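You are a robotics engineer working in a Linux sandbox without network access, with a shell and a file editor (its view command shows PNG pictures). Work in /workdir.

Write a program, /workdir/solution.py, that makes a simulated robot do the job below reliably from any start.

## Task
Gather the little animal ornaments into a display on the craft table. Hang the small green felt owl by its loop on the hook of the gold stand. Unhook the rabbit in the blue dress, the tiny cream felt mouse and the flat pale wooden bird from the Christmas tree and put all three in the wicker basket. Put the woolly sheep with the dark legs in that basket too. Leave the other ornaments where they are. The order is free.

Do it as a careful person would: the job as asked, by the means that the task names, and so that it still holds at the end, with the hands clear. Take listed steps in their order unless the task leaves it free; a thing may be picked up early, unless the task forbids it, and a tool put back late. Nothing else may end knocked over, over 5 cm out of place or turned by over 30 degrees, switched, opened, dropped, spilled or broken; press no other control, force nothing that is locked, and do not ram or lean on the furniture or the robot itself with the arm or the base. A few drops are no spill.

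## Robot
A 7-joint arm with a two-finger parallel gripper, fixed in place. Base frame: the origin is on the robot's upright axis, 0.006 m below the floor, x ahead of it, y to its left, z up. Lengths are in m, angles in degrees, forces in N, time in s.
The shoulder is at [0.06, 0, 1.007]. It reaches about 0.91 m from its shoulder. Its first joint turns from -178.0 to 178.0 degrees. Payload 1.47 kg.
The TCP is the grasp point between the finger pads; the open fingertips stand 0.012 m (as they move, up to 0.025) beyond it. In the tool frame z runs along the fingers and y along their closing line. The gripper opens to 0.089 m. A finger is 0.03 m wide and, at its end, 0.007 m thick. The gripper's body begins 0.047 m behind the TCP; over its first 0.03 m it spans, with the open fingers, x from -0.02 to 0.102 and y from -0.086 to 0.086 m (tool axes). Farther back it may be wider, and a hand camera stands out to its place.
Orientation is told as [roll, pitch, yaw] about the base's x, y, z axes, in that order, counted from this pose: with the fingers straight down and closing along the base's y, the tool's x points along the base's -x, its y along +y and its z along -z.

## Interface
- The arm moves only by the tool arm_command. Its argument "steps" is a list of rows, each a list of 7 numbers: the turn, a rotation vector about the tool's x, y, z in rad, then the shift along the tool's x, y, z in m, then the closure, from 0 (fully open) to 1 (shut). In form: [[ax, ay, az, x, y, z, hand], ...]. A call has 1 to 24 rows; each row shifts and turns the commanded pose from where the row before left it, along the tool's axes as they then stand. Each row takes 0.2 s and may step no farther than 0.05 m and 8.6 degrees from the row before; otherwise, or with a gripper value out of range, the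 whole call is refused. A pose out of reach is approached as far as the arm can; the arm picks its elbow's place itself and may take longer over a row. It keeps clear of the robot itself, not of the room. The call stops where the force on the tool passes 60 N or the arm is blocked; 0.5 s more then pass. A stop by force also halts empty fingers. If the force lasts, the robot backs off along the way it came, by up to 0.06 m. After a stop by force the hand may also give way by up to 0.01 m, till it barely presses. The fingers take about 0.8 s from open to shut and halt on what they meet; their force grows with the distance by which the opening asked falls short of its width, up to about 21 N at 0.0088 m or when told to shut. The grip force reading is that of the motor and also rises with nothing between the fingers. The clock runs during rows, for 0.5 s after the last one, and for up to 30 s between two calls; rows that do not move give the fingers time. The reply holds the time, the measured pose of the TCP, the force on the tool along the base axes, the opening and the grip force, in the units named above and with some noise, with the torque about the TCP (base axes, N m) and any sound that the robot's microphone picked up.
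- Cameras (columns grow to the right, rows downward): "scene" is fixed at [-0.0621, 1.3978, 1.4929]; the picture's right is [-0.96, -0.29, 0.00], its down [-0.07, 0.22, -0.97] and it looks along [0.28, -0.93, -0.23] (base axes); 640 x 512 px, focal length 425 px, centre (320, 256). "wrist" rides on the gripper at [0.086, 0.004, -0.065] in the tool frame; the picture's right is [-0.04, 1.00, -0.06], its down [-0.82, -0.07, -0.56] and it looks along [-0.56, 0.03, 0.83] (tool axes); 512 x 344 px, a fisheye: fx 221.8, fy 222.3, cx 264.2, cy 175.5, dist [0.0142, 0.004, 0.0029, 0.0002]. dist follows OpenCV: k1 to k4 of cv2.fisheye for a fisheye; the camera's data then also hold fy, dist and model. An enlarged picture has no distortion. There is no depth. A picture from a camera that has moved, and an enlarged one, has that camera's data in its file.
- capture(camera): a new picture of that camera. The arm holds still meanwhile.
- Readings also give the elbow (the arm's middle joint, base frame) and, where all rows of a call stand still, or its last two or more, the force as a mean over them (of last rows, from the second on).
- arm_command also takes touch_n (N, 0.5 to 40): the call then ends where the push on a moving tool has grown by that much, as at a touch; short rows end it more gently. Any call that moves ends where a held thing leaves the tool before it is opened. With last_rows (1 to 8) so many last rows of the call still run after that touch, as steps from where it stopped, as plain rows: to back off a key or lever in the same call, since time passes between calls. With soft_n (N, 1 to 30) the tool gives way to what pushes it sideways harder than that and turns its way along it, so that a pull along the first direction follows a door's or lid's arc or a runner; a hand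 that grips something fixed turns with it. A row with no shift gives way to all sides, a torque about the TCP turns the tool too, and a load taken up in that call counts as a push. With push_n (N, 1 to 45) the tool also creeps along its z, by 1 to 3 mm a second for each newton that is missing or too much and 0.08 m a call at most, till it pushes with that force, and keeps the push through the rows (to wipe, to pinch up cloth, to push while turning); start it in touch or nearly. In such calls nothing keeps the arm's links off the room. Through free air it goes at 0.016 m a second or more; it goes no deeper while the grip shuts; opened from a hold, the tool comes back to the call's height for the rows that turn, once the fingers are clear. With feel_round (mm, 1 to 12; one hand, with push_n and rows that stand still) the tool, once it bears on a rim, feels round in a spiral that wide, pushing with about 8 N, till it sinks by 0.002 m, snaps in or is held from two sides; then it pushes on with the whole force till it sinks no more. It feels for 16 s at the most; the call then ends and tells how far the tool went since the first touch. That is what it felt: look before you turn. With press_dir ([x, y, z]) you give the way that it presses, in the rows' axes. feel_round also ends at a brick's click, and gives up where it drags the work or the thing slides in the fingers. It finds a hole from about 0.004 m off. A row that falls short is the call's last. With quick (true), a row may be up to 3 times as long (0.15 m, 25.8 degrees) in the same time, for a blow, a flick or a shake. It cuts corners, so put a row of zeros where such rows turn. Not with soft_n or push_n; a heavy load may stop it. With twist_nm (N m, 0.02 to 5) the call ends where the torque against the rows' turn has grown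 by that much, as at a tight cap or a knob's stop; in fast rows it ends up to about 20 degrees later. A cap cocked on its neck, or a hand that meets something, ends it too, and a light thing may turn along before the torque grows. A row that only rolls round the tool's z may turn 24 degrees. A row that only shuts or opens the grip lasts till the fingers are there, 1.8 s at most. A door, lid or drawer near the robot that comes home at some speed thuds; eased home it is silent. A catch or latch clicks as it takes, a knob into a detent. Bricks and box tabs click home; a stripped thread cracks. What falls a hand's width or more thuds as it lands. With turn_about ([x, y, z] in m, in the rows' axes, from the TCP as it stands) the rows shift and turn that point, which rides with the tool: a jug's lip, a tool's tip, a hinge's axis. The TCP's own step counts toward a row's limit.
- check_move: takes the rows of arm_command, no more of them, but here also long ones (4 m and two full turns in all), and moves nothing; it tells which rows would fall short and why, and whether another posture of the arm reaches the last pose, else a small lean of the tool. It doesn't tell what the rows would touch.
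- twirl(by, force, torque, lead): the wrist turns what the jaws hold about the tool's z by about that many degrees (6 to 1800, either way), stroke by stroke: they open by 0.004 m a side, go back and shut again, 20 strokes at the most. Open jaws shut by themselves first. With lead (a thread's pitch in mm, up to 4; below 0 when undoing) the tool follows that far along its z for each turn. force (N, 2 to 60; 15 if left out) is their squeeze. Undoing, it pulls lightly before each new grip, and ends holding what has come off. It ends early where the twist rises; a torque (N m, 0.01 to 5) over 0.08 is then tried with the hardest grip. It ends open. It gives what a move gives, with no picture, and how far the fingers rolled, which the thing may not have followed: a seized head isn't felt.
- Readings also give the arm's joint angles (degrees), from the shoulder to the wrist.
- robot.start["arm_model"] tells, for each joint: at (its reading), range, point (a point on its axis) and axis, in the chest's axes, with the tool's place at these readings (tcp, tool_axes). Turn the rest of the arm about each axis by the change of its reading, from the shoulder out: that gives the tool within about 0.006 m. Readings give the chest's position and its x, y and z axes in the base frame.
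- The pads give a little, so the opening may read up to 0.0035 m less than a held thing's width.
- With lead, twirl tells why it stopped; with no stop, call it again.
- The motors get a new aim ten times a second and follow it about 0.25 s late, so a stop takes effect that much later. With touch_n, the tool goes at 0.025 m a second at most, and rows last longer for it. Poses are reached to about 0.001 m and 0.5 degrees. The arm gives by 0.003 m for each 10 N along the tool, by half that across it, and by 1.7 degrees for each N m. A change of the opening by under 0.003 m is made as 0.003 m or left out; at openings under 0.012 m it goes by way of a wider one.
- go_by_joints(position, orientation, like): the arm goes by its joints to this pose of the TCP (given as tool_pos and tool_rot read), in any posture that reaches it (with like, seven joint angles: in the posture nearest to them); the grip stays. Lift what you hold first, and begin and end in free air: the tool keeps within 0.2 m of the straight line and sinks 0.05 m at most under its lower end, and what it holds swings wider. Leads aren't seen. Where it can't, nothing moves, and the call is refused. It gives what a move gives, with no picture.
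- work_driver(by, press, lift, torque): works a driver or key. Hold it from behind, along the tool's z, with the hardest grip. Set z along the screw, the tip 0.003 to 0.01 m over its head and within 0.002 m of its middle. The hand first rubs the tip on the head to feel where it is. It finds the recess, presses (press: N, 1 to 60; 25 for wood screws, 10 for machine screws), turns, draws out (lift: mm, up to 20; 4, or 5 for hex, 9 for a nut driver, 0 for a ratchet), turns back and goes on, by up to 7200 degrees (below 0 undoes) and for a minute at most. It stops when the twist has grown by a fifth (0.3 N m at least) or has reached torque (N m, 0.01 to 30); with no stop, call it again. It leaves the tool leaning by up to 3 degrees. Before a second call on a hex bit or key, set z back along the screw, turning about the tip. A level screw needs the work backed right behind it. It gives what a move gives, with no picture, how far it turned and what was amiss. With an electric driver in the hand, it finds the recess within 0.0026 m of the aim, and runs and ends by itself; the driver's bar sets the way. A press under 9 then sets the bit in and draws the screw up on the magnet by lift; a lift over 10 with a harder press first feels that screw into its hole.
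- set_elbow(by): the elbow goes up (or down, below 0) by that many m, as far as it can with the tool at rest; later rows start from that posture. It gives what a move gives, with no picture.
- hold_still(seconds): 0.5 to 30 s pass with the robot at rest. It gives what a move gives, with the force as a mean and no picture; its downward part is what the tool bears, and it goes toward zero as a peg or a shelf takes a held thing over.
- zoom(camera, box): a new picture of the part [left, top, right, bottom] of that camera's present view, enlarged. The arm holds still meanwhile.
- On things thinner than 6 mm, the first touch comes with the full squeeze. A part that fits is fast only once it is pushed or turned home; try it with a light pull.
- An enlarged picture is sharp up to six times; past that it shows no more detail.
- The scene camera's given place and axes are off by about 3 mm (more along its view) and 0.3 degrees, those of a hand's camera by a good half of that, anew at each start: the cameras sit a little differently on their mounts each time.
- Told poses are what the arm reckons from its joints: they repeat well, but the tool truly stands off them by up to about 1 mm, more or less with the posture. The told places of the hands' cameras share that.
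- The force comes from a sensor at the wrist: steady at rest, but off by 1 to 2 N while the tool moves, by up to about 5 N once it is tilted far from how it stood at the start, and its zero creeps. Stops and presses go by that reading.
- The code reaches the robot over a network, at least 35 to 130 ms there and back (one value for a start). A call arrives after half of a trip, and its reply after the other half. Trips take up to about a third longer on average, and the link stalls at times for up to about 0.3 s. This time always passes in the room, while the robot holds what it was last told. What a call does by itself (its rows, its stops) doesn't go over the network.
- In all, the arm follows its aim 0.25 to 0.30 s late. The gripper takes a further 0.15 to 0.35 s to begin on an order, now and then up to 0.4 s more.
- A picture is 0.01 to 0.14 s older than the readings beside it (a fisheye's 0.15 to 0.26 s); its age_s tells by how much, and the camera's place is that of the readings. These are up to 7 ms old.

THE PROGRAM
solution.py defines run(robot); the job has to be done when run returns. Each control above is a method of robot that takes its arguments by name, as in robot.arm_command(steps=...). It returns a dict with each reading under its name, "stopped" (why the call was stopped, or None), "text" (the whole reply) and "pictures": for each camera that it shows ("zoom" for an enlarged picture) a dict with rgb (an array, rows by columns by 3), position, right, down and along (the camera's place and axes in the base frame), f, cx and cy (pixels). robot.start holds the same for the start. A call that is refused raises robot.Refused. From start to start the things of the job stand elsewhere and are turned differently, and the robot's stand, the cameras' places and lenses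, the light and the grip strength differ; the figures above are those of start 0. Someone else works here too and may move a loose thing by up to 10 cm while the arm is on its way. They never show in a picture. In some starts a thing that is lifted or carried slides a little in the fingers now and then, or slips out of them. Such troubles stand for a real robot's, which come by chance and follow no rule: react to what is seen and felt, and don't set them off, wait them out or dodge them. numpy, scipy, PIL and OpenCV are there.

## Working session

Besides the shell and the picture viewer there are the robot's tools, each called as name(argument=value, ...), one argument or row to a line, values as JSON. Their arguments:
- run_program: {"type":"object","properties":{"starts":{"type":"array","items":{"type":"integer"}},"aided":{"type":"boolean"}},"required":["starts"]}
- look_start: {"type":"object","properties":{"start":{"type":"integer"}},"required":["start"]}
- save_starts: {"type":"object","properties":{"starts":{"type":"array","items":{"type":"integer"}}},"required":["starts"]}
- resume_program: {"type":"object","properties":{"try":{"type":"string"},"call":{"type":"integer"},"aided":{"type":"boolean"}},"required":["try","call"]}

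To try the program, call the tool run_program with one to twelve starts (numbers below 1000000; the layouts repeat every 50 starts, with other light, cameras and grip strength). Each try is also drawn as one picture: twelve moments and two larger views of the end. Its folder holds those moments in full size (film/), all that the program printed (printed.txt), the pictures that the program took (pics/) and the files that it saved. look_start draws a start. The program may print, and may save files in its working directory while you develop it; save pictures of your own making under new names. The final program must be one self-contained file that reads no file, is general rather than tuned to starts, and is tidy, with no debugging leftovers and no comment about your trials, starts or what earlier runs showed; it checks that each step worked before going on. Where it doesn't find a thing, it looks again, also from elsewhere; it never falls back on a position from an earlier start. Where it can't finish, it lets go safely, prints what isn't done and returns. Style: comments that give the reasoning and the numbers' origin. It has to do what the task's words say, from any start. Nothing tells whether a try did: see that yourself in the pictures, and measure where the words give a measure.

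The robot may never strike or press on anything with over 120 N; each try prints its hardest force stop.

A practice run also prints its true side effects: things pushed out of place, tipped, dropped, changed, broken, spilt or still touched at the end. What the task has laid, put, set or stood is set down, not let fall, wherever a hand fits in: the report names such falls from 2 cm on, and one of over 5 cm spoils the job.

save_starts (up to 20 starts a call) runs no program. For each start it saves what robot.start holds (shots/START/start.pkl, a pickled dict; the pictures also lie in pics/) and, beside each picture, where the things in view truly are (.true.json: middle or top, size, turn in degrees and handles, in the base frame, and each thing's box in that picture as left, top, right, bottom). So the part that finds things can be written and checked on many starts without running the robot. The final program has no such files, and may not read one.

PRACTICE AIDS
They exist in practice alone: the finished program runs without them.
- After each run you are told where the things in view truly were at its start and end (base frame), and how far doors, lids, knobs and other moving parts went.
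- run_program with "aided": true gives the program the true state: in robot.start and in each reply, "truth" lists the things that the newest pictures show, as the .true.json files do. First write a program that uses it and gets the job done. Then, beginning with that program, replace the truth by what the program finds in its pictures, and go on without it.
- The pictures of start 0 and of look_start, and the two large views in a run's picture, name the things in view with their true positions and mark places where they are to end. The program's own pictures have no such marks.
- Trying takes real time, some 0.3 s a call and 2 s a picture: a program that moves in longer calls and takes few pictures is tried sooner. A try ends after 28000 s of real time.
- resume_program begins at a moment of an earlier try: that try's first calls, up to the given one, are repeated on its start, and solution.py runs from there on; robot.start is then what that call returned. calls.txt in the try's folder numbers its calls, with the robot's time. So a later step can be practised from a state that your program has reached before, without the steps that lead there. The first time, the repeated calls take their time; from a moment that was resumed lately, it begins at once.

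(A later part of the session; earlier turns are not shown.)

```bash
cd /workdir && wc -l src/*.py && cat src/a_geometry.py src/b_tree.py
```

```text
  151 src/a_geometry.py
  156 src/b_tree.py
  193 src/c_table.py
   65 src/d_owl.py
  182 src/e_arm.py
  106 src/f_room.py
  423 src/g_job.py
 1276 total
from typing import NamedTuple

import cv2
import numpy as np
from scipy.spatial import KDTree
from scipy.spatial.transform import Rotation

# ----------------------------------------------------------------------------
# Geometry
# ----------------------------------------------------------------------------

X, Y, UP = np.eye(3)
MM = 0.001


def unit(v):
    v = np.asarray(v, float)
    return v / np.linalg.norm(v, axis=-1, keepdims=True)


def level(v):
    """The horizontal part of a vector."""
    return np.asarray(v, float) * [1, 1, 0]


def heading(degrees):
    a = np.radians(degrees)
    return np.stack([np.cos(a), np.sin(a), np.zeros_like(a)], -1)


def bearing(v):
    return float(np.degrees(np.arctan2(v[1], v[0])))


def wrap(degrees, period=360):
    return (degrees + period / 2) % period - period / 2


def turn(axis, degrees):
    """Rotation matrix about an axis; a stack of them for an array of angles."""
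    return Rotation.from_rotvec(np.multiply.outer(np.radians(degrees), axis)).as_matrix()


def angle_between(R0, R1):
    return float(np.degrees(Rotation.from_matrix(R0.T @ R1).magnitude()))


def distance(a, b):
    return float(np.linalg.norm(np.subtract(a, b)))


def along_polyline(corners, spacing):
    """Evenly spread points on a polyline, and its direction at each."""
    points, directions = [], []
    for a, b in zip(corners[:-1], corners[1:]):
        n = max(1, round(distance(a, b) / spacing))
        points += [a + (b - a) * (i + 0.5) / n for i in range(n)]
        directions += [unit(b - a)] * n
    return np.array(points), np.array(directions)


def placed(points, positions, rotations):
    """Model points (m, 3) under each of n poses: (n, m, 3)."""
    return positions[:, None] + points @ np.swapaxes(rotations, -1, -2)


def grid(*axes):
    """All combinations of the given values, one a row."""
    return np.stack(np.meshgrid(*axes, indexing="ij"), -1).reshape(-1, len(axes))


def climb(score, guess, spread, rounds=10, samples=300):
    """Maximise score (rows of parameters -> values) near a guess by a shrinking random search."""
    random = np.random.default_rng(0)
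    elite = np.atleast_2d(np.asarray(guess, float))
    for shrink in np.geomspace(1, 0.05, rounds):
        parents = elite[random.integers(len(elite), size=samples)]
        tried = np.vstack([elite, parents + random.normal(size=parents.shape) * spread * shrink])
        values = score(tried)
        elite = tried[np.argsort(-values)[:8]]
    return elite[0], float(values.max())


def best_apart(points, values, spacing, count):
    """Indices of the highest values whose points keep a spacing from each other."""
    values, chosen = np.array(values, float), []
    while len(chosen) < count and np.isfinite(values).any():
        chosen.append(int(np.argmax(values)))
        values[np.linalg.norm(points - points[chosen[-1]], axis=1) < spacing] = -np.inf
    return chosen


# ----------------------------------------------------------------------------
# Pictures
# ----------------------------------------------------------------------------


def blur(image, sigma):
    return cv2.GaussianBlur(np.asarray(image, np.float32), (0, 0), sigma)


def ramp(value, low, high):
    """0 at low, 1 at high, straight between and flat beyond."""
    return np.clip((value - low) / (high - low), 0, 1)


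class View:
    """A picture with its camera's data."""

    def __init__(self, picture):
        self.rgb = np.asarray(picture["rgb"], np.float32)
        self.eye = np.array(picture["position"], float)
        self.axes = np.column_stack([picture["right"], picture["down"], picture["along"]])
        self.focal = np.array([picture["f"], picture.get("fy", picture["f"])])
        self.centre = np.array([picture["cx"], picture["cy"]])
        self.fisheye = picture["dist"] if picture.get("model") == "fisheye" else None
        self.size = np.array(self.rgb.shape[1::-1])

    def project(self, points):
        d = (points - self.eye) @ self.axes
        if self.fisheye is None:
            scale = 1 / np.maximum(d[..., 2], 1e-6)
        else:
            off_axis = np.maximum(np.hypot(d[..., 0], d[..., 1]), 1e-9)
            angle = np.arctan2(off_axis, d[..., 2])
            scale = angle * np.polyval([*self.fisheye[::-1], 1], angle**2) / off_axis
        return self.centre + self.focal * d[..., :2] * scale[..., None]

    def pixels(self, length, point):
        """About how many pixels a length spans at a point."""
        if self.fisheye is None:
            return length * self.focal[0] / max((point - self.eye) @ self.axes[:, 2], 0.01)
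        return length * self.focal[0] / distance(point, self.eye)

    def sample(self, image, points, outside=0.0):
        """The values that an image of this view has where the points show."""
        # Pixel middles lie at half steps; OpenCV takes maps of limited width, hence the folding.
        uv = (self.project(points) - 0.5).reshape(-1, 2).astype(np.float32)
        folded = np.pad(uv, ((0, -len(uv) % 1024), (0, 0))).reshape(-1, 1024, 2)
        values = cv2.remap(np.asarray(image, np.float32), folded, None, cv2.INTER_LINEAR,
                           borderValue=(outside,) * 4)
        return values.reshape(-1, *image.shape[2:])[:len(uv)].reshape(points.shape[:-1] + image.shape[2:])

    def tones(self, sigma=0.7):
        """Brightness, redness (R over G) and yellowness (G over B) as logarithms.

        Exposure and colour cast then only add constants, which drop out against a reference
        in the same picture.
        """
        r, g, b = np.moveaxis(np.log(blur(self.rgb, sigma) + 8), -1, 0)
        return np.dstack([(r + g + b) / 3, r - g, g - b])


# ----------------------------------------------------------------------------
# Seeing the ornaments on the tree
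# ----------------------------------------------------------------------------
# Shapes are the things' own dimensions, measured on pictures rectified to scale. An ornament's
# frame has its origin at the knot, where the loop meets the body: z runs up through the loop,
# y across it and x through its opening.

# All ornaments have the same stiff loop, 28 mm wide and 35 mm tall, of 1.8 mm cord.
LOOP = MM * np.array([(0, 0, 0), (0, 14, 12), (0, 12.5, 23), (0, 2, 34), (0, -2, 34),
                      (0, -12.5, 23), (0, -14, 12), (0, 0, 0)])
LOOP_MIDDLE = 17 * MM * UP
CORD = 1.8 * MM

# The round animals as (height, radius) in mm, from head to hem.
PROFILES = {
    "rabbit": [(-27, 7.5), (-34, 11), (-41, 9.5), (-50, 13), (-70, 17.5), (-88, 20.5),
               (-100, 19), (-108, 14)],
    "mouse": [(-3, 5.5), (-8, 5.2), (-13.5, 4), (-18, 5.5), (-28, 7.2), (-33, 5)],
}
# The bird is a plate; its outline as (across, height) in mm, from the knot by tail and beak.
BIRD_OUTLINE = MM * np.array([(0, 0), (-16, -9), (-29, -30), (14, -29), (32, -14), (15, -12), (0, 0)])


class TreeView(View):
    """A picture of the tree, with maps of what stands out from the needles."""

    def __init__(self, picture):
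        super().__init__(picture)
        # Needles fill most of the picture. Ornaments and cord are brighter and redder than they
        # are, and stay so when overexposure has bleached their own colours.
        rgb = blur(self.rgb, 0.7)
        red, green = rgb[..., 0], rgb[..., 1]
        needles = red < np.percentile(red, 70)
        pale = red + 1.5 * np.minimum(red - green * red[needles].mean() / green[needles].mean(), 20)
        pale = np.where(red > 235, np.maximum(pale, red), pale)
        dull, bright = np.percentile(pale, [40, 99])
        self.pale = (pale - dull) / (bright - dull)
        self.solid = ramp(cv2.morphologyEx(self.pale, cv2.MORPH_OPEN, np.ones((3, 3))), 0.35, 0.7)


def foliage_bearing(view):
    """The mean bearing of the needles around eye level: nothing else is so dark, coarse and green."""
    brightness, redness, _ = np.moveaxis(view.tones(), -1, 0)
    coarseness = blur(np.abs(brightness - blur(brightness, 2)), 4)
    rays = grid(bearing(view.axes[:, 2]) + np.arange(-50, 51), np.linspace(-0.35, 0.1, 20))
    points = view.eye + heading(rays[:, 0]) + rays[:, 1:] * UP
    brightness, redness, coarseness = (view.sample(blur(m, 2), points) for m in (brightness, redness, coarseness))
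    # The brightest things in view, walls or window, tell what white looks like.
    white = brightness > np.percentile(brightness, 90)
    needles = ((brightness < brightness[white].mean() - 0.4) & (redness < np.median(redness[white]) + 0.02)
               & (coarseness > 0.025))
    return float(np.median(rays[needles, 0])) if needles.mean() > 0.05 else None


def line_contrast(view, image, points, directions, thickness):
    """How much an image is higher on a thin line than on the higher of its two sides."""
    aside = 1.1 * thickness * unit(np.cross(points - view.eye, directions) + 1e-9)
    beside = np.maximum(view.sample(image, points + aside), view.sample(image, points - aside))
    return view.sample(image, points) - beside


def hanging_loop_score(views, knots, yaws):
    """Evidence for a loop over each knot. Needles hide its top, so only the lower part counts."""
    points, directions = along_polyline(LOOP, 3 * MM)
    lower = (points[:, 2] > 2 * MM) & (points[:, 2] < 23 * MM)
    R = turn(UP, yaws)
    points, directions = placed(points[lower], knots, R), placed(directions[lower], 0 * knots, R)
    return np.mean([ramp(line_contrast(v, v.pale, points, directions, CORD), 0, 0.35).mean(1)
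                    for v in views], 0)


def outline_samples(kind):
    """Points (across, height) just inside and just outside an ornament's outline."""
    if kind == "bird":
        edge, directions = along_polyline(BIRD_OUTLINE, 7 * MM)
        middle = edge.mean(0)
        inside = np.vstack([middle + 0.8 * (edge - middle), middle + 0.4 * (edge[::3] - middle)])
        return inside, edge + 5 * MM * directions[:, ::-1] * [1, -1]
    heights, radii = MM * np.array(PROFILES[kind][::-1]).T
    h = np.linspace(heights[0], heights[-1], 10)
    r = np.interp(h, heights, radii)
    margin = 2 * MM + 0.15 * radii.max()
    inside = np.vstack([np.column_stack([k * r, h]) for k in (-0.75, 0, 0.75)])
    outside = np.vstack([np.column_stack([k * (r + margin), h]) for k in (-1, 1)])
    # Nothing hangs under the feet, which reach a fifth of the body's length below the hem.
    under = [(k * radii[0], 1.25 * heights[0]) for k in (-1, -0.3, 0.3, 1)]
    return inside, np.vstack([outside, under])


def body_score(views, kind, knots, yaws=None):
    """Pale inside the outline in every view and dark around it: 1 at best.

    The round animals show every view the same outline; the bird's plate faces along its yaw.
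    """
    inside, outside = outline_samples(kind)
    filled, around = [], []
    for view in views:
        across = heading(yaws + 90) if kind == "bird" else unit(np.cross(knots - view.eye, UP))
        for samples, values in ((inside, filled), (outside, around)):
            points = knots[:, None] + samples[:, :1] * across[:, None] + samples[:, 1:] * UP
            values.append(view.sample(view.solid, points))
    # The two worst views count: a thin plate may be missed by the one that sees it edge on.
    return np.sort(filled, 0)[:2].mean((0, 2)) - np.mean(around, (0, 2))


class Hanging:
    """An ornament on its twig, fitted near a guess at its knot."""

    def __init__(self, views, kind, knot, reach):
        self.kind = kind
        yaws = np.arange(0.0, 360, 15)

        def body(rows):
            return body_score(views, kind, rows[:, :3], rows[:, 3])

        def loop(rows):
            return hanging_loop_score(views, rows[:, :3], rows[:, 4])

        # The body's broad peak leads to the loop's sharp one.
        rough, _ = climb(body, [[*knot, yaw] for yaw in yaws], [reach] * 3 + [10], rounds=6)
        steps = MM * np.arange(-6, 6.1, 1.5)
        rows = np.append(rough, 0) + grid(steps, steps, steps[1:-1], [0], yaws[:12])
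        rows = rows[np.argsort(-loop(rows))[:300]]
        rows = rows[np.argsort(-loop(rows) - body(rows))[:8]]
        best, _ = climb(lambda r: body(r) + loop(r), rows, [1.5 * MM] * 3 + [8, 8], rounds=6)
        self.knot, self.plate_yaw, self.loop_yaw = best[:3], best[3], best[4]
        self.body, self.loop = float(body(best[None])[0]), float(loop(best[None])[0])


def pale_places(views, middle):
    """Points within 0.25 m of a place that look pale from every view."""
    steps = np.arange(-0.25, 0.25, 4 * MM, dtype=np.float32)
    places = grid(steps, steps, steps) + middle.astype(np.float32)
    for view in views:
        # A wall or a window is pale too, but has no needles near it. The map is widened so
        # that nothing thin falls between the points.
        pale = cv2.dilate(view.solid * (blur(view.solid, 20) < 0.9), np.ones((3, 5)))
        if len(places):
            places = places[view.sample(pale, places) > 0.5]
    return places


def hanging_candidates(views, places, kind):
    """The likeliest ornaments of a kind among the pale places, best first."""
    if not len(places):
        return []
    knots = places - outline_samples(kind)[0][:, 1].mean() * UP
    scores = np.full(len(knots), -np.inf)
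    for part in np.array_split(np.arange(len(knots)), len(knots) // 5000 + 1):
        for yaw in np.arange(0.0, 360, 15) if kind == "bird" else [0.0]:
            tried = body_score(views, kind, knots[part], np.full(len(part), yaw))
            scores[part] = np.maximum(scores[part], tried)
    fits = [Hanging(views, kind, knots[i], 4 * MM) for i in best_apart(knots, scores, 0.025, 6)]
    return sorted(fits, key=lambda fit: -fit.body - 0.3 * fit.loop)
```

```bash
cd /workdir && cat src/c_table.py src/d_owl.py
```

```text
# ----------------------------------------------------------------------------
# Seeing the things on the table
# ----------------------------------------------------------------------------


class TableView(View):
    """A picture of the table, with its tones told against those of the wood."""

    def __init__(self, picture):
        super().__init__(picture)
        # The table top is by far the largest bright, warm surface in view; the lowest rows show the hand.
        warmth = blur(self.rgb, 2) @ [1.3, 0, -1]
        warmth[-len(warmth) // 5:] = 0
        tones = self.tones()
        coarseness = np.log(blur(np.abs(tones[..., 0] - blur(tones[..., 0], 1.2)), 2) + 0.002)
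        tones = np.dstack([tones, coarseness])
        tones -= np.median(tones[warmth > 0.75 * np.percentile(warmth, 97)], 0)
        self.gold = tones[..., 2]
        # A tint is brightness, redness, yellowness and coarseness, scaled to a like spread on bare wood.
        self.tint = tones * np.float32([0.2, 1, 1, 0.08])
        self.wood = np.abs(blur(self.tint[..., :3], 1)).max(2) < 0.07


def table_places(height, spacing):
    """A level grid over what the arm reaches ahead of it and to its sides."""
    places = grid(np.arange(-0.25, 1.05, spacing), np.arange(-1, 1, spacing), [height])
    return places[np.abs(np.linalg.norm(places[:, :2], axis=1) - 0.66) < 0.39]


def table_height(views):
    """The height at which the wood's grain and outline agree between the views."""
    details = []
    for view in views:
        bright = cv2.erode(np.uint8(view.tint[..., 0] > -0.07), np.ones((7, 7)))
        detail = (blur(view.tint, 0.7) - blur(view.tint, 3)) * [3, 1, 1, 0]
        details.append(np.clip(detail, -0.02, 0.02) * (bright * (blur(view.wood, 15) > 0.4))[..., None])

    def agreement(height):
        seen = np.array([v.sample(d, table_places(height, 4 * MM)) for v, d in zip(views, details)])
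        return (seen.sum(0)**2).sum() / ((seen**2).sum() + 1e-9)

    rough = max(np.arange(0.6, 0.95, 8 * MM), key=agreement)
    return float(max(rough + MM * np.arange(-8, 9), key=agreement))


class Pattern:
    """How a thing looks from above: patches of tint, with a margin of bare wood around them.

    Each patch is (x, y, half length, half width) in mm and a tint. `height` is that of its widest
    outline over the table; `squareness` is 2 for ellipses and more for rounded boxes.
    """

    def __init__(self, patches, height, spacing, squareness=2):
        self.height, self.main_tint = height, np.array(patches[0][1])
        self.radius = MM * min(patches[0][0][2:])
        steps = spacing * np.arange(-40, 41)
        points = grid(steps, steps, [0]) @ turn(UP, 17)  # askew, so no row runs along an edge
        tints, used = np.zeros((len(points), 4)), np.zeros(len(points), bool)
        for patch, tint in patches:
            offsets, halves = points[:, :2] - MM * np.array(patch[:2]), MM * np.array(patch[2:])
            tints[np.linalg.norm(offsets / halves, squareness, axis=1) < 1] = tint
            used |= np.linalg.norm(offsets / (halves + 3 * spacing), squareness, axis=1) < 1
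        self.points, self.middle = points[used], points[tints.any(1)].mean(0)
        # Tints far outside the pattern's own belong to the floor or the tree, and must not dominate.
        slack = 0.3 * np.ptp(tints, axis=0)
        self.lowest, self.highest = np.float32([tints.min(0) - slack, tints.max(0) + slack])
        self.tints = (tints[used] - tints[used].mean(0)).astype(np.float32)

    def likeness(self, views, positions, rotations):
        """Correlation with the pictures, 1 at best; contrasts as faint as the grain count little."""
        points, values = placed(self.points, positions, rotations), []
        for view in views:
            seen = np.clip(view.sample(view.tint, points), self.lowest, self.highest)
            seen -= seen.mean(1, keepdims=True)
            spread = np.sqrt(((seen**2).mean((1, 2)) + 0.015**2) * (self.tints**2).mean())
            values.append((seen * self.tints).mean((1, 2)) / spread)
        # The two best views count: the hand or the basket may hide a thing from the others.
        return np.sort(values, 0)[-2:].mean(0)


# Tints as measured against the wood. The animals lie with the knot at the origin and the loop along x.
GREEN_FELT, WING = (0.06, -0.13, -0.02, 0), (0.05, -0.07, -0.04, 0)
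WOOL, DARK_FELT = (0.08, -0.10, -0.08, 0), (-0.07, 0, -0.15, 0)
WICKER, GOLD = (-0.03, 0, 0.09, 0.09), (0, -0.05, 0.25, 0)
PATTERNS = {
    "owl": Pattern([((-33, 0, 17.5, 12), GREEN_FELT), ((-11.5, 0, 11, 13.7), GREEN_FELT),
                    ((-31, 13.5, 13, 3), WING), ((-31, -13.5, 13, 3), WING)], 15 * MM, 2.5 * MM),
    "sheep": Pattern([((-17, 4, 16, 23), WOOL), ((-13, 25, 5, 5), WOOL), ((-11, -21, 6, 9), DARK_FELT),
                      ((-41, -6, 9, 3.5), DARK_FELT), ((-41, 16, 9, 3.5), DARK_FELT)], 15 * MM, 3 * MM),
    "mouse": Pattern([((-24, 0, 12, 7), WOOL), ((-6, 0, 7, 6), WOOL)], 7 * MM, 2 * MM),
    "bird": Pattern([((-18, 0, 12, 24), WOOL)], 4 * MM, 2.5 * MM),
    "rabbit": Pattern([((-80, 0, 33, 20), (0.04, -0.2, -0.25, 0)), ((-33, 0, 10, 11), WOOL)], 20 * MM, 4 * MM),
    "basket": Pattern([((0, 0, 134, 97), WICKER)], 88 * MM, 9 * MM, squareness=7),
    "foot": Pattern([((0, 0, 58, 58), GOLD)], 6 * MM, 6 * MM),
}


class Lying(NamedTuple):
    likeness: float
    middle: np.ndarray
    yaw: float
    origin: np.ndarray


def fit_lying(views, kind, middle, reach):
    """A thing near a guess at its middle, fitted both ways round: the likelier way first."""
    pattern = PATTERNS[kind]

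    def pose(rows):
        # The last parameter's sign tells which side is up.
        R = turn(UP, rows[:, 3]) @ turn(X, 180 * (rows[:, 4] < 0))
        return rows[:, :3] - R @ pattern.middle, R

    def score(rows):
        return pattern.likeness(views, *pose(rows))

    # Only several views can tell the height.
    rise = 4 * MM if len(views) > 1 else 0
    rows = np.append(middle, [0, 0]) + grid([0], [0], [0], np.arange(0, 360, 20), [-1, 1])
    rough, _ = climb(score, rows, [reach, reach, rise, 10, 0], rounds=4, samples=150)
    fits = []
    for yaw in rough[3], rough[3] + 180:
        sides = [climb(score, [*rough[:3], yaw, side], [reach / 2, reach / 2, rise, 5, 0], rounds=5, samples=50)
                 for side in (-1, 1)]
        best, likeness = max(sides, key=lambda side: side[1])
        fits.append(Lying(likeness, best[:3], best[3], pose(best[None])[0][0]))
    return sorted(fits, key=lambda fit: -fit.likeness)


def lying_candidates(views, kind, table, near=None):
    """The likeliest things of a kind on the table, or within a shove of a place on it; best first."""
    pattern = PATTERNS[kind]
    places = table_places(table + pattern.height, max(5 * MM, pattern.radius / 6))
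    if near is not None:
        places = places[np.linalg.norm(level(places - near), axis=1) < 0.14]
    ring = pattern.radius * heading(np.arange(0.0, 360, 30))
    # A cheap first sieve: the right tint in the middle, and mostly wood around it.
    tinted, clear = [], []
    for view in views:
        tint = np.clip(view.tint @ pattern.main_tint / (pattern.main_tint @ pattern.main_tint), 0, 0.6)
        tinted.append(view.sample(tint, places[:, None] + 0.6 * ring[::3]).mean(1))
        clear.append(view.sample(view.wood, places[:, None] + ring * (1.3 + 0.02 / pattern.radius)).mean(1))
    chosen = best_apart(places, np.sort(np.multiply(tinted, clear), 0)[-2:].mean(0), 0.03 + pattern.radius,
                        5 if near is None else 2)
    fits = [fit_lying(views, kind, places[i], 0.3 * pattern.radius)[0] for i in chosen]
    return sorted(fits, key=lambda fit: -fit.likeness)


# The stand's 6 mm rod from its upturned tip down to the middle of its foot, with the hook along x.
ROD = MM * np.array([(76, 0, 306), (65.5, 0, 298), (-11, 0, 298), (-41, 0, 287), (-48, 0, 183),
                     (-35, 0, 70), (0, 0, 15)])
ROD_THICKNESS = 6 * MM


def rod_score(views, feet, yaws):
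    """The share of the stand's upper half that shows as a line yellower than what lies behind it."""
    points, directions = along_polyline(ROD[:5], 6 * MM)
    R = turn(UP, yaws)
    points, directions = placed(points, feet, R), placed(directions, 0 * feet, R)
    return np.mean([np.tanh(line_contrast(v, v.gold, points, directions, 0.7 * ROD_THICKNESS) / 0.15)
                    .clip(0).mean(1) for v in views], 0)


class Stand:
    """The gold stand, fitted near a guess at its foot."""

    def __init__(self, views, foot):
        def score(rows):
            return rod_score(views, rows[:, :3], rows[:, 3])

        steps = MM * np.arange(-16, 17, 4)
        rows = np.append(foot, 0) + grid(steps, steps, steps[3:-3], np.arange(0, 360, 5))
        best, self.score = climb(score, rows[np.argsort(-score(rows))[:8]], [3 * MM] * 3 + [3])
        self.foot, self.yaw = best[:3], best[3]
        self.out = heading(self.yaw)
        self.tip, self.bend = self.foot + ROD[:2] @ turn(UP, self.yaw).T

    def offset_in(self, view):
        """Where an enlarged view shows the stand, against where it was measured; and how clearly.

        The whole outline is matched, ends and all: seen along its hook, the stand is one straight line.
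        """
        width = view.pixels(ROD_THICKNESS, self.tip)
        corners = view.project(self.foot + ROD @ turn(UP, self.yaw).T)
        rod = cv2.polylines(np.zeros_like(view.gold), [np.int32(corners)], False, 1, round(width))
        gold = ramp(view.gold - np.median(view.gold), 0.1, 0.4)
        rod, gold = (blur(image, 0.2 * width) - blur(image, width) for image in (rod, gold))
        margin = round(4 * width)  # three times the fixed camera's usual error
        match = cv2.matchTemplate(gold, rod[margin:-margin, margin:-margin], cv2.TM_CCORR_NORMED)
        _, clarity, _, corner = cv2.minMaxLoc(match)
        return view.axes[:, :2] @ np.subtract(corner, margin) * ROD_THICKNESS / width, clarity


# ----------------------------------------------------------------------------
# Seeing a loop, on the table or in the hand
# ----------------------------------------------------------------------------


class LoopView(View):
    """A picture in which to look for cord.

    With an earlier view from the same fixed camera, only what has changed since is kept.
    """

    def __init__(self, picture, before=None):
        super().__init__(picture)
        self.marks = (self.tones() - (before.tones() if before else 0)) * [1, 2, 2]

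    def cord(self, points, directions):
        """Evidence (0..1) for a line that differs from both its sides in the same way."""
        aside = CORD * unit(np.cross(points - self.eye, directions) + 1e-9)
        middle, left, right = (self.sample(self.marks, points + k * aside) for k in (0, 1, -1))
        return np.tanh(np.sqrt(((middle - left) * (middle - right)).sum(-1).clip(0)) / 0.4)


class Loop(NamedTuple):
    knot: np.ndarray
    axes: np.ndarray
    seen: np.ndarray  # how much of the cord each view shows

    def moved(self, position, axes):
        """The loop in the base frame, if it was told in a frame with this pose."""
        return self._replace(knot=position + axes @ self.knot, axes=axes @ self.axes)

    def relative(self, position, axes):
        """The reverse of `moved`."""
        return self.moved(-axes.T @ position, axes.T)


def fit_loop(views, knot, axes, reach, tilts=(0,), rolls=(0,)):
    """A loop near a guess: within a reach (mm, along its own axes), tilted in its plane or rolled."""
    points, directions = along_polyline(LOOP, 3 * MM)

    def pose(rows):
        R = axes @ turn(X, rows[:, 3]) @ turn(Y, rows[:, 4]) @ turn(UP, rows[:, 5])
        return knot + (LOOP_MIDDLE + rows[:, :3]) @ axes.T - R @ LOOP_MIDDLE, R

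    def seen(rows):
        knots, R = pose(rows)
        cord = placed(points, knots, R), placed(directions, 0 * knots, R)
        return np.array([view.cord(*cord).mean(1) for view in views])

    def score(rows):
        # The slight pull to the guess settles what the pictures leave open.
        return seen(rows).mean(0) - 0.03 * np.linalg.norm(rows / [0.01, 0.01, 0.01, 30, 30, 90], axis=1)

    rows = grid(*(MM * np.arange(-far, far + 0.1, 1.5) for far in reach), tilts, [0], rolls)
    best, _ = climb(score, rows[np.argsort(-score(rows))[:30]], [1.5 * MM] * 3 + [6] * 3, rounds=14)
    (knot_found,), (axes_found,) = pose(best[None])
    return Loop(knot_found, axes_found, seen(best[None])[:, 0])


def lying_loop(views, thing):
    """The loop of a lying animal, on edge, flat or anywhere between."""
    on_edge = np.column_stack([heading(thing.yaw + 90), UP, heading(thing.yaw)])
    return fit_loop(views, thing.origin, on_edge, (6, 6, 6), rolls=np.arange(-90, 90, 15))
```

```bash
cd /workdir && cat src/e_arm.py src/f_room.py
```

```text
# ----------------------------------------------------------------------------
# The arm
# ----------------------------------------------------------------------------

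SHOULDER = np.array([0.06, 0, 1.007])
FINGERS_DOWN = np.diag([-1.0, 1, -1])  # the pose from which the robot counts roll, pitch and yaw
REACH = 0.63  # from shoulder to wrist; by the arm's model it is fully stretched at 0.649
WIDEST = 0.089
THINNEST = 2 * MM  # the bird's plate reads over twice that, empty fingers 0
TOUCH = 3.0  # N; the force reading is off by up to 2 N while the tool moves


class Trouble(Exception):
    """A step did not work; the text tells what was seen or felt."""


class Slipped(Trouble):
    """The thing that was carried is no longer between the pads."""


def polar(degrees, radius, height):
    return level(SHOULDER) + radius * heading(degrees) + height * UP


def azimuth(point):
    return bearing(point - SHOULDER)


def radial(point):
    return np.linalg.norm(level(point - SHOULDER), axis=-1)


def aim(yaw, pitch):
    """Tool axes for fingers that point along a bearing, pitched down, with the camera on top."""
    return turn(UP, yaw) @ turn(Y, pitch) @ np.column_stack([UP, -Y, X])


def fingertips(gap):
    """How far the fingertips stand beyond the TCP: they swing on 55 mm links."""
    return np.sqrt(0.055**2 - (gap / 2 - 0.009)**2) - 0.030


def stretch(position, axes):
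    """How far the wrist gets from the shoulder: it sits 0.247 m behind the TCP and 0.076 m off the tool's axis."""
    behind = position - 0.247 * axes[..., 2] - SHOULDER
    along = (behind * axes[..., 2]).sum(-1)
    return np.hypot(along, np.linalg.norm(np.cross(behind, axes[..., 2]), axis=-1) - 0.076)


def within_reach(position, axes, pivot=None):
    """The axes, with the fingers raised (outward, or about a pivot) as far as it takes to get there."""
    pivot = heading(azimuth(position) - 90) if pivot is None else pivot
    leaned = turn(pivot, np.arange(0, 50, 2)) @ axes
    return leaned[np.argmin(np.maximum(stretch(position, leaned), REACH))]


class Arm:
    """Checked moves and aimed pictures."""

    def __init__(self, robot):
        self.robot, self.closure = robot, 0.0
        self.carrying = False
        self.way_out = []  # poses that lead back to free air, the nearest last
        self.lenses = {camera: self.picture(camera=camera) for camera in ("wrist", "scene")}
        self.note(robot.start)
        wrist = View(self.lenses["wrist"])
        self.camera = self.axes.T @ (wrist.eye - self.position)
        self.camera_axes = self.axes.T @ wrist.axes

    def call(self, control, **arguments):
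        try:
            return getattr(self.robot, control)(**arguments)
        except self.robot.Refused as refusal:
            raise Trouble(f"{control} was refused: {refusal}") from None

    def note(self, reply):
        """Take over a reply's readings; tell why the call stopped, if it did."""
        self.position = np.array(reply["tool_pos"])
        self.axes = Rotation.from_euler("xyz", reply["tool_rot"], degrees=True).as_matrix() @ FINGERS_DOWN
        self.gap, self.joints = reply["finger_gap"], np.array(reply["joint angles"])
        self.force = np.array(reply["ft_force"])
        if self.carrying and self.gap < THINNEST:
            self.carrying = False
            raise Slipped("it slipped from the fingers")
        return reply["stopped"] or ""

    def follow(self, path, axes, step, touch):
        """Go along path(0..1) while turning to the axes. False if a touch ended the move."""
        spin = Rotation.from_matrix(self.axes.T @ axes).as_rotvec()
        longest = max(distance(path(t), path(t + 0.05)) for t in np.arange(0, 0.99, 0.05)) / 0.05
        count = int(np.ceil(max(longest / step, angle_between(self.axes, axes) / 8, 1)))
        rows = []
        for i in range(count):
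            now = self.axes @ Rotation.from_rotvec(spin * i / count).as_matrix()
            shift = now.T @ (path((i + 1) / count) - path(i / count))
            rows.append([*(spin / count).tolist(), *shift.tolist(), self.closure])
        options = {"touch_n": touch} if touch else {}
        for first in range(0, count, 24):
            stopped = self.note(self.call("arm_command", steps=rows[first:first + 24], **options))
            if "as much as was asked" in stopped:
                return False
            if "left the tool" in stopped:
                # Once the fingers have followed up, their gap tells whether it is gone or has only slid.
                self.wait(1)
                done = min(np.linspace(0, 1, 101), key=lambda t: distance(path(t), self.position))
                miss = self.position - path(done)
                return self.follow(lambda t: path(done + t * (1 - done)) + (1 - t) * miss, axes, step, touch)
            if stopped:
                raise Trouble(stopped)
        # A pose out of reach does not count as a stop.
        if distance(self.position, path(1)) > 6 * MM or angle_between(self.axes, axes) > 3:
            raise Trouble("the arm fell short of a pose")
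        return True

    def move(self, position, axes=None, step=0.04, touch=None):
        """Go in a straight line."""
        start = self.position
        return self.follow(lambda t: start + t * (position - start), self.axes if axes is None else axes,
                           step, touch)

    def feel(self, position, axes=None):
        """Go slowly in a straight line; False if the tool touched something on the way."""
        return self.move(position, axes, step=5 * MM, touch=TOUCH)

    def swing(self, position, axes):
        """Go on an arc about the shoulder, which keeps the wrist away from the robot's body."""
        start, end = (np.array([azimuth(p), radial(p), p[2]]) for p in (self.position, position))
        self.follow(lambda t: polar(*(start + t * (end - start))), within_reach(position, axes), 0.04, None)

    def mark_way_out(self):
        self.way_out.append((self.position, self.axes))

    def back_out(self, keep=0):
        """Go back through the marked poses, all but the first few."""
        while len(self.way_out) > keep:
            self.move(*self.way_out.pop(), step=0.012)

    def grip(self, gap):
        self.carrying = False
        self.closure = float(np.clip(1 - gap / WIDEST, 0, 1))
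        self.note(self.call("arm_command", steps=[[0] * 6 + [self.closure]] * 3))

    def take(self):
        """Shut the fingers fully: plush keeps giving, and would work loose from any fixed opening."""
        self.grip(0)
        self.wait(0.5)
        if self.gap < THINNEST:
            raise Trouble("the fingers shut on nothing")
        self.carrying = True

    def let_go(self, gap):
        """Open in stages, so that the squeezed felt does not spring away."""
        for stage in np.linspace(self.gap, gap, 4)[1:]:
            self.grip(stage)

    def wait(self, seconds):
        self.note(self.call("hold_still", seconds=seconds))

    def straighten(self):
        """Bring the elbow up over the shoulder with the tool at rest; long moves let it drift aside."""
        angles = Rotation.from_matrix(self.axes @ FINGERS_DOWN).as_euler("xyz", degrees=True)
        self.note(self.call("go_by_joints", position=self.position.tolist(), orientation=angles.tolist(),
                            like=[azimuth(self.position), -5, 0, 85, 0, 100, 0]))

    def place_camera(self, eye, axes):
        self.swing(eye - axes @ self.camera, axes)

    def picture(self, box=None, camera="wrist"):
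        if box is None:
            return self.call("capture", camera=camera)["pictures"][camera]
        return self.call("zoom", camera=camera, box=[int(edge) for edge in box])["pictures"]["zoom"]

    def close_up(self, point, radius, camera="wrist"):
        """An enlarged picture of what lies within a radius of a point."""
        lens = View(self.lenses[camera])
        if camera == "wrist":
            lens.eye, lens.axes = self.position + self.axes @ self.camera, self.axes @ self.camera_axes
        half = min(lens.pixels(radius, point), 110)  # wider boxes come out with too little detail
        middle = np.clip(lens.project(point), half, lens.size - half)
        return self.picture([*(middle - half), *(middle + half)], camera)


# ----------------------------------------------------------------------------
# Room for the hand
# ----------------------------------------------------------------------------

BASKET_FLOOR, BASKET_RIM = 8 * MM, 0.10  # over the table


class Animal(NamedTuple):
    """All in mm, as measured on the things."""
    grip: float  # how far from the knot the pads take it
    width: float  # between the pads, unsqueezed
    balls: list  # its shape, as (place along its length from the knot, radius), from feet to loop


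ANIMALS = {
    "sheep": Animal(20, 50, [(-42, 15), (-20, 22), (15, 15)]),
    "mouse": Animal(25, 18, [(-25, 10), (-5, 7), (17, 15)]),
    "bird": Animal(14, 10, [(-19, 22), (17, 16)]),
    "rabbit": Animal(86, 46, [(-118, 10), (-88, 21), (-63, 17), (-33, 12), (-13, 9), (17, 16)]),
    "owl": Animal(26, 30, [(-28, 22), (17, 16)]),
}


def hand_outline(gap):
    """Corners of the fingers, knuckles, body and camera in the tool's frame."""
    knuckles = 0.055 + 0.35 * gap
    return np.vstack([grid([-0.015, 0.015], [-gap / 2 - 0.008, gap / 2 + 0.008], [fingertips(gap)]),
                      grid([-0.02, 0.02], [-knuckles, 0, knuckles], [-0.03, -0.055, -0.077]),
                      grid([-0.04, 0.04], [-0.06, 0, 0.06], [-0.07]),
                      grid([0.05, 0.075, 0.102], [-0.035, 0.035], [-0.047, -0.077])])


def hand_depth(axes, gap):
    """How far the hand reaches down under the TCP."""
    return -(axes[..., 2, :] @ hand_outline(gap).T).min(-1)


def outside_box(points, halves, corner=0.025):
    """The level distance from a box with rounded corners; negative inside it."""
    beyond = np.abs(points[..., :2]) - halves + corner
    return np.linalg.norm(beyond.clip(0), axis=-1) + beyond.max(-1).clip(None, 0) - corner


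def room_in_basket(points):
    """How far points (in the basket's frame) are from its sloping wall, taken a few percent small."""
    halves = [0.095, 0.060] + np.clip(points[..., 2:] / BASKET_RIM, 0, 1) * [0.022, 0.020]
    return np.maximum(-outside_box(points, halves), points[..., 2] - BASKET_RIM)


def basket_frame(basket, table):
    return level(basket.middle) + table * UP, turn(UP, basket.yaw)


def table_grip(place, yaw, either_way, gap, basket, foot):
    """Tool axes to take a lying thing across its length, from above as far as basket, stand and reach allow."""
    rows = grid(np.arange(-165, 181, 15), np.arange(-30, 31, 10), np.arange(-14, 15, 7))
    axes = aim(yaw + rows[:, 0], 90 + rows[:, 1]) @ turn(X, rows[:, 2])
    places = place + hand_depth(axes, gap)[:, None] * UP
    hand = placed(hand_outline(gap), places, axes)
    origin, R = basket_frame(basket, place[2])
    room = np.minimum(np.maximum(outside_box((hand - origin) @ R, [0.137, 0.1]), hand[..., 2] - place[2] - BASKET_RIM),
                      np.linalg.norm(level(hand - foot.middle), axis=-1) - 0.055).min(1)
    room = np.minimum(room, REACH + 0.012 - stretch(places + 0.05 * UP, axes))
    askew = np.abs(wrap(rows, 180 if either_way else 360)) @ [0.2, 0.1, 0.3]
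    roll = np.abs(wrap(yaw + rows[:, 0] - azimuth(place)))
    return axes[np.argmax(np.minimum(room, 0.008) / MM - askew - 0.01 * roll)]


def free_spot(basket, table, taken, balls, gap):
    """The tool pose that lays a thing on the basket's floor, clear of the wall and of what is taken."""
    rows = grid(np.arange(-0.07, 0.071, 0.01), np.arange(-0.04, 0.041, 0.01), [0, 90, 180, 270], [0, 12, 24])
    # The wrist rolls freely for a good quarter turn to either side.
    rows = rows[np.abs(wrap(basket.yaw + rows[:, 2] - azimuth(basket.middle))) <= 100]
    axes = aim(rows[:, 2], 90 - rows[:, 3])
    places = level(rows[:, :3]) + (BASKET_FLOOR + hand_depth(axes, gap))[:, None] * UP
    offsets, radii = balls.T
    middles = placed(np.outer(offsets, X) + [0, 0, 0.008], places, axes)
    origin, R = basket_frame(basket, table)
    room = np.min([room_in_basket(placed(hand_outline(gap), places, axes)).min(1),
                   (room_in_basket(middles) - radii).min(1) + 4 * MM,
                   REACH + 0.012 - stretch(origin + places @ R.T + BASKET_RIM * UP, R @ axes)], 0)
    covered = np.linalg.norm(middles[:, :, None, :2] - taken[:, :2], axis=-1) < radii[:, None] + 8 * MM
    # Room for the hand comes first. Small things go outward, to leave the middle to the long rabbit.
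    merit = (np.minimum(room, 0.012) / MM - 0.15 * covered.any(1).sum(1) - 0.005 * rows[:, 3]**2
             + np.abs(middles[:, :-1, :2].mean(1)) @ [40, 30])
    best = np.argmax(merit)
    return origin + R @ places[best], R @ axes[best]


def taken_floor(view, basket, table):
    """The points of the basket's floor (in its frame) where something brighter and greyer than wicker lies."""
    points = grid(np.arange(-0.11, 0.111, 5 * MM), np.arange(-0.07, 0.071, 5 * MM), [BASKET_FLOOR + 0.01])
    origin, R = basket_frame(basket, table)
    pale = view.sample(view.tones(1.5) @ [1, -1, -2], origin + points @ R.T)
    return points[pale > np.median(pale) + 0.45]  # the weave varies by half as much


def bare_spot(view, table):
    """The place on the table, within easy reach, with the most bare wood around it."""
    places = table_places(table, 0.01)
    bare = (view.sample(blur(view.wood, 2), places) > 0.8) & (radial(places) < 0.72)
    if not bare.any():
        raise Trouble("no bare spot was seen on the table")
    return places[bare][np.argmax(KDTree(places[~bare]).query(places[bare])[0])]
```

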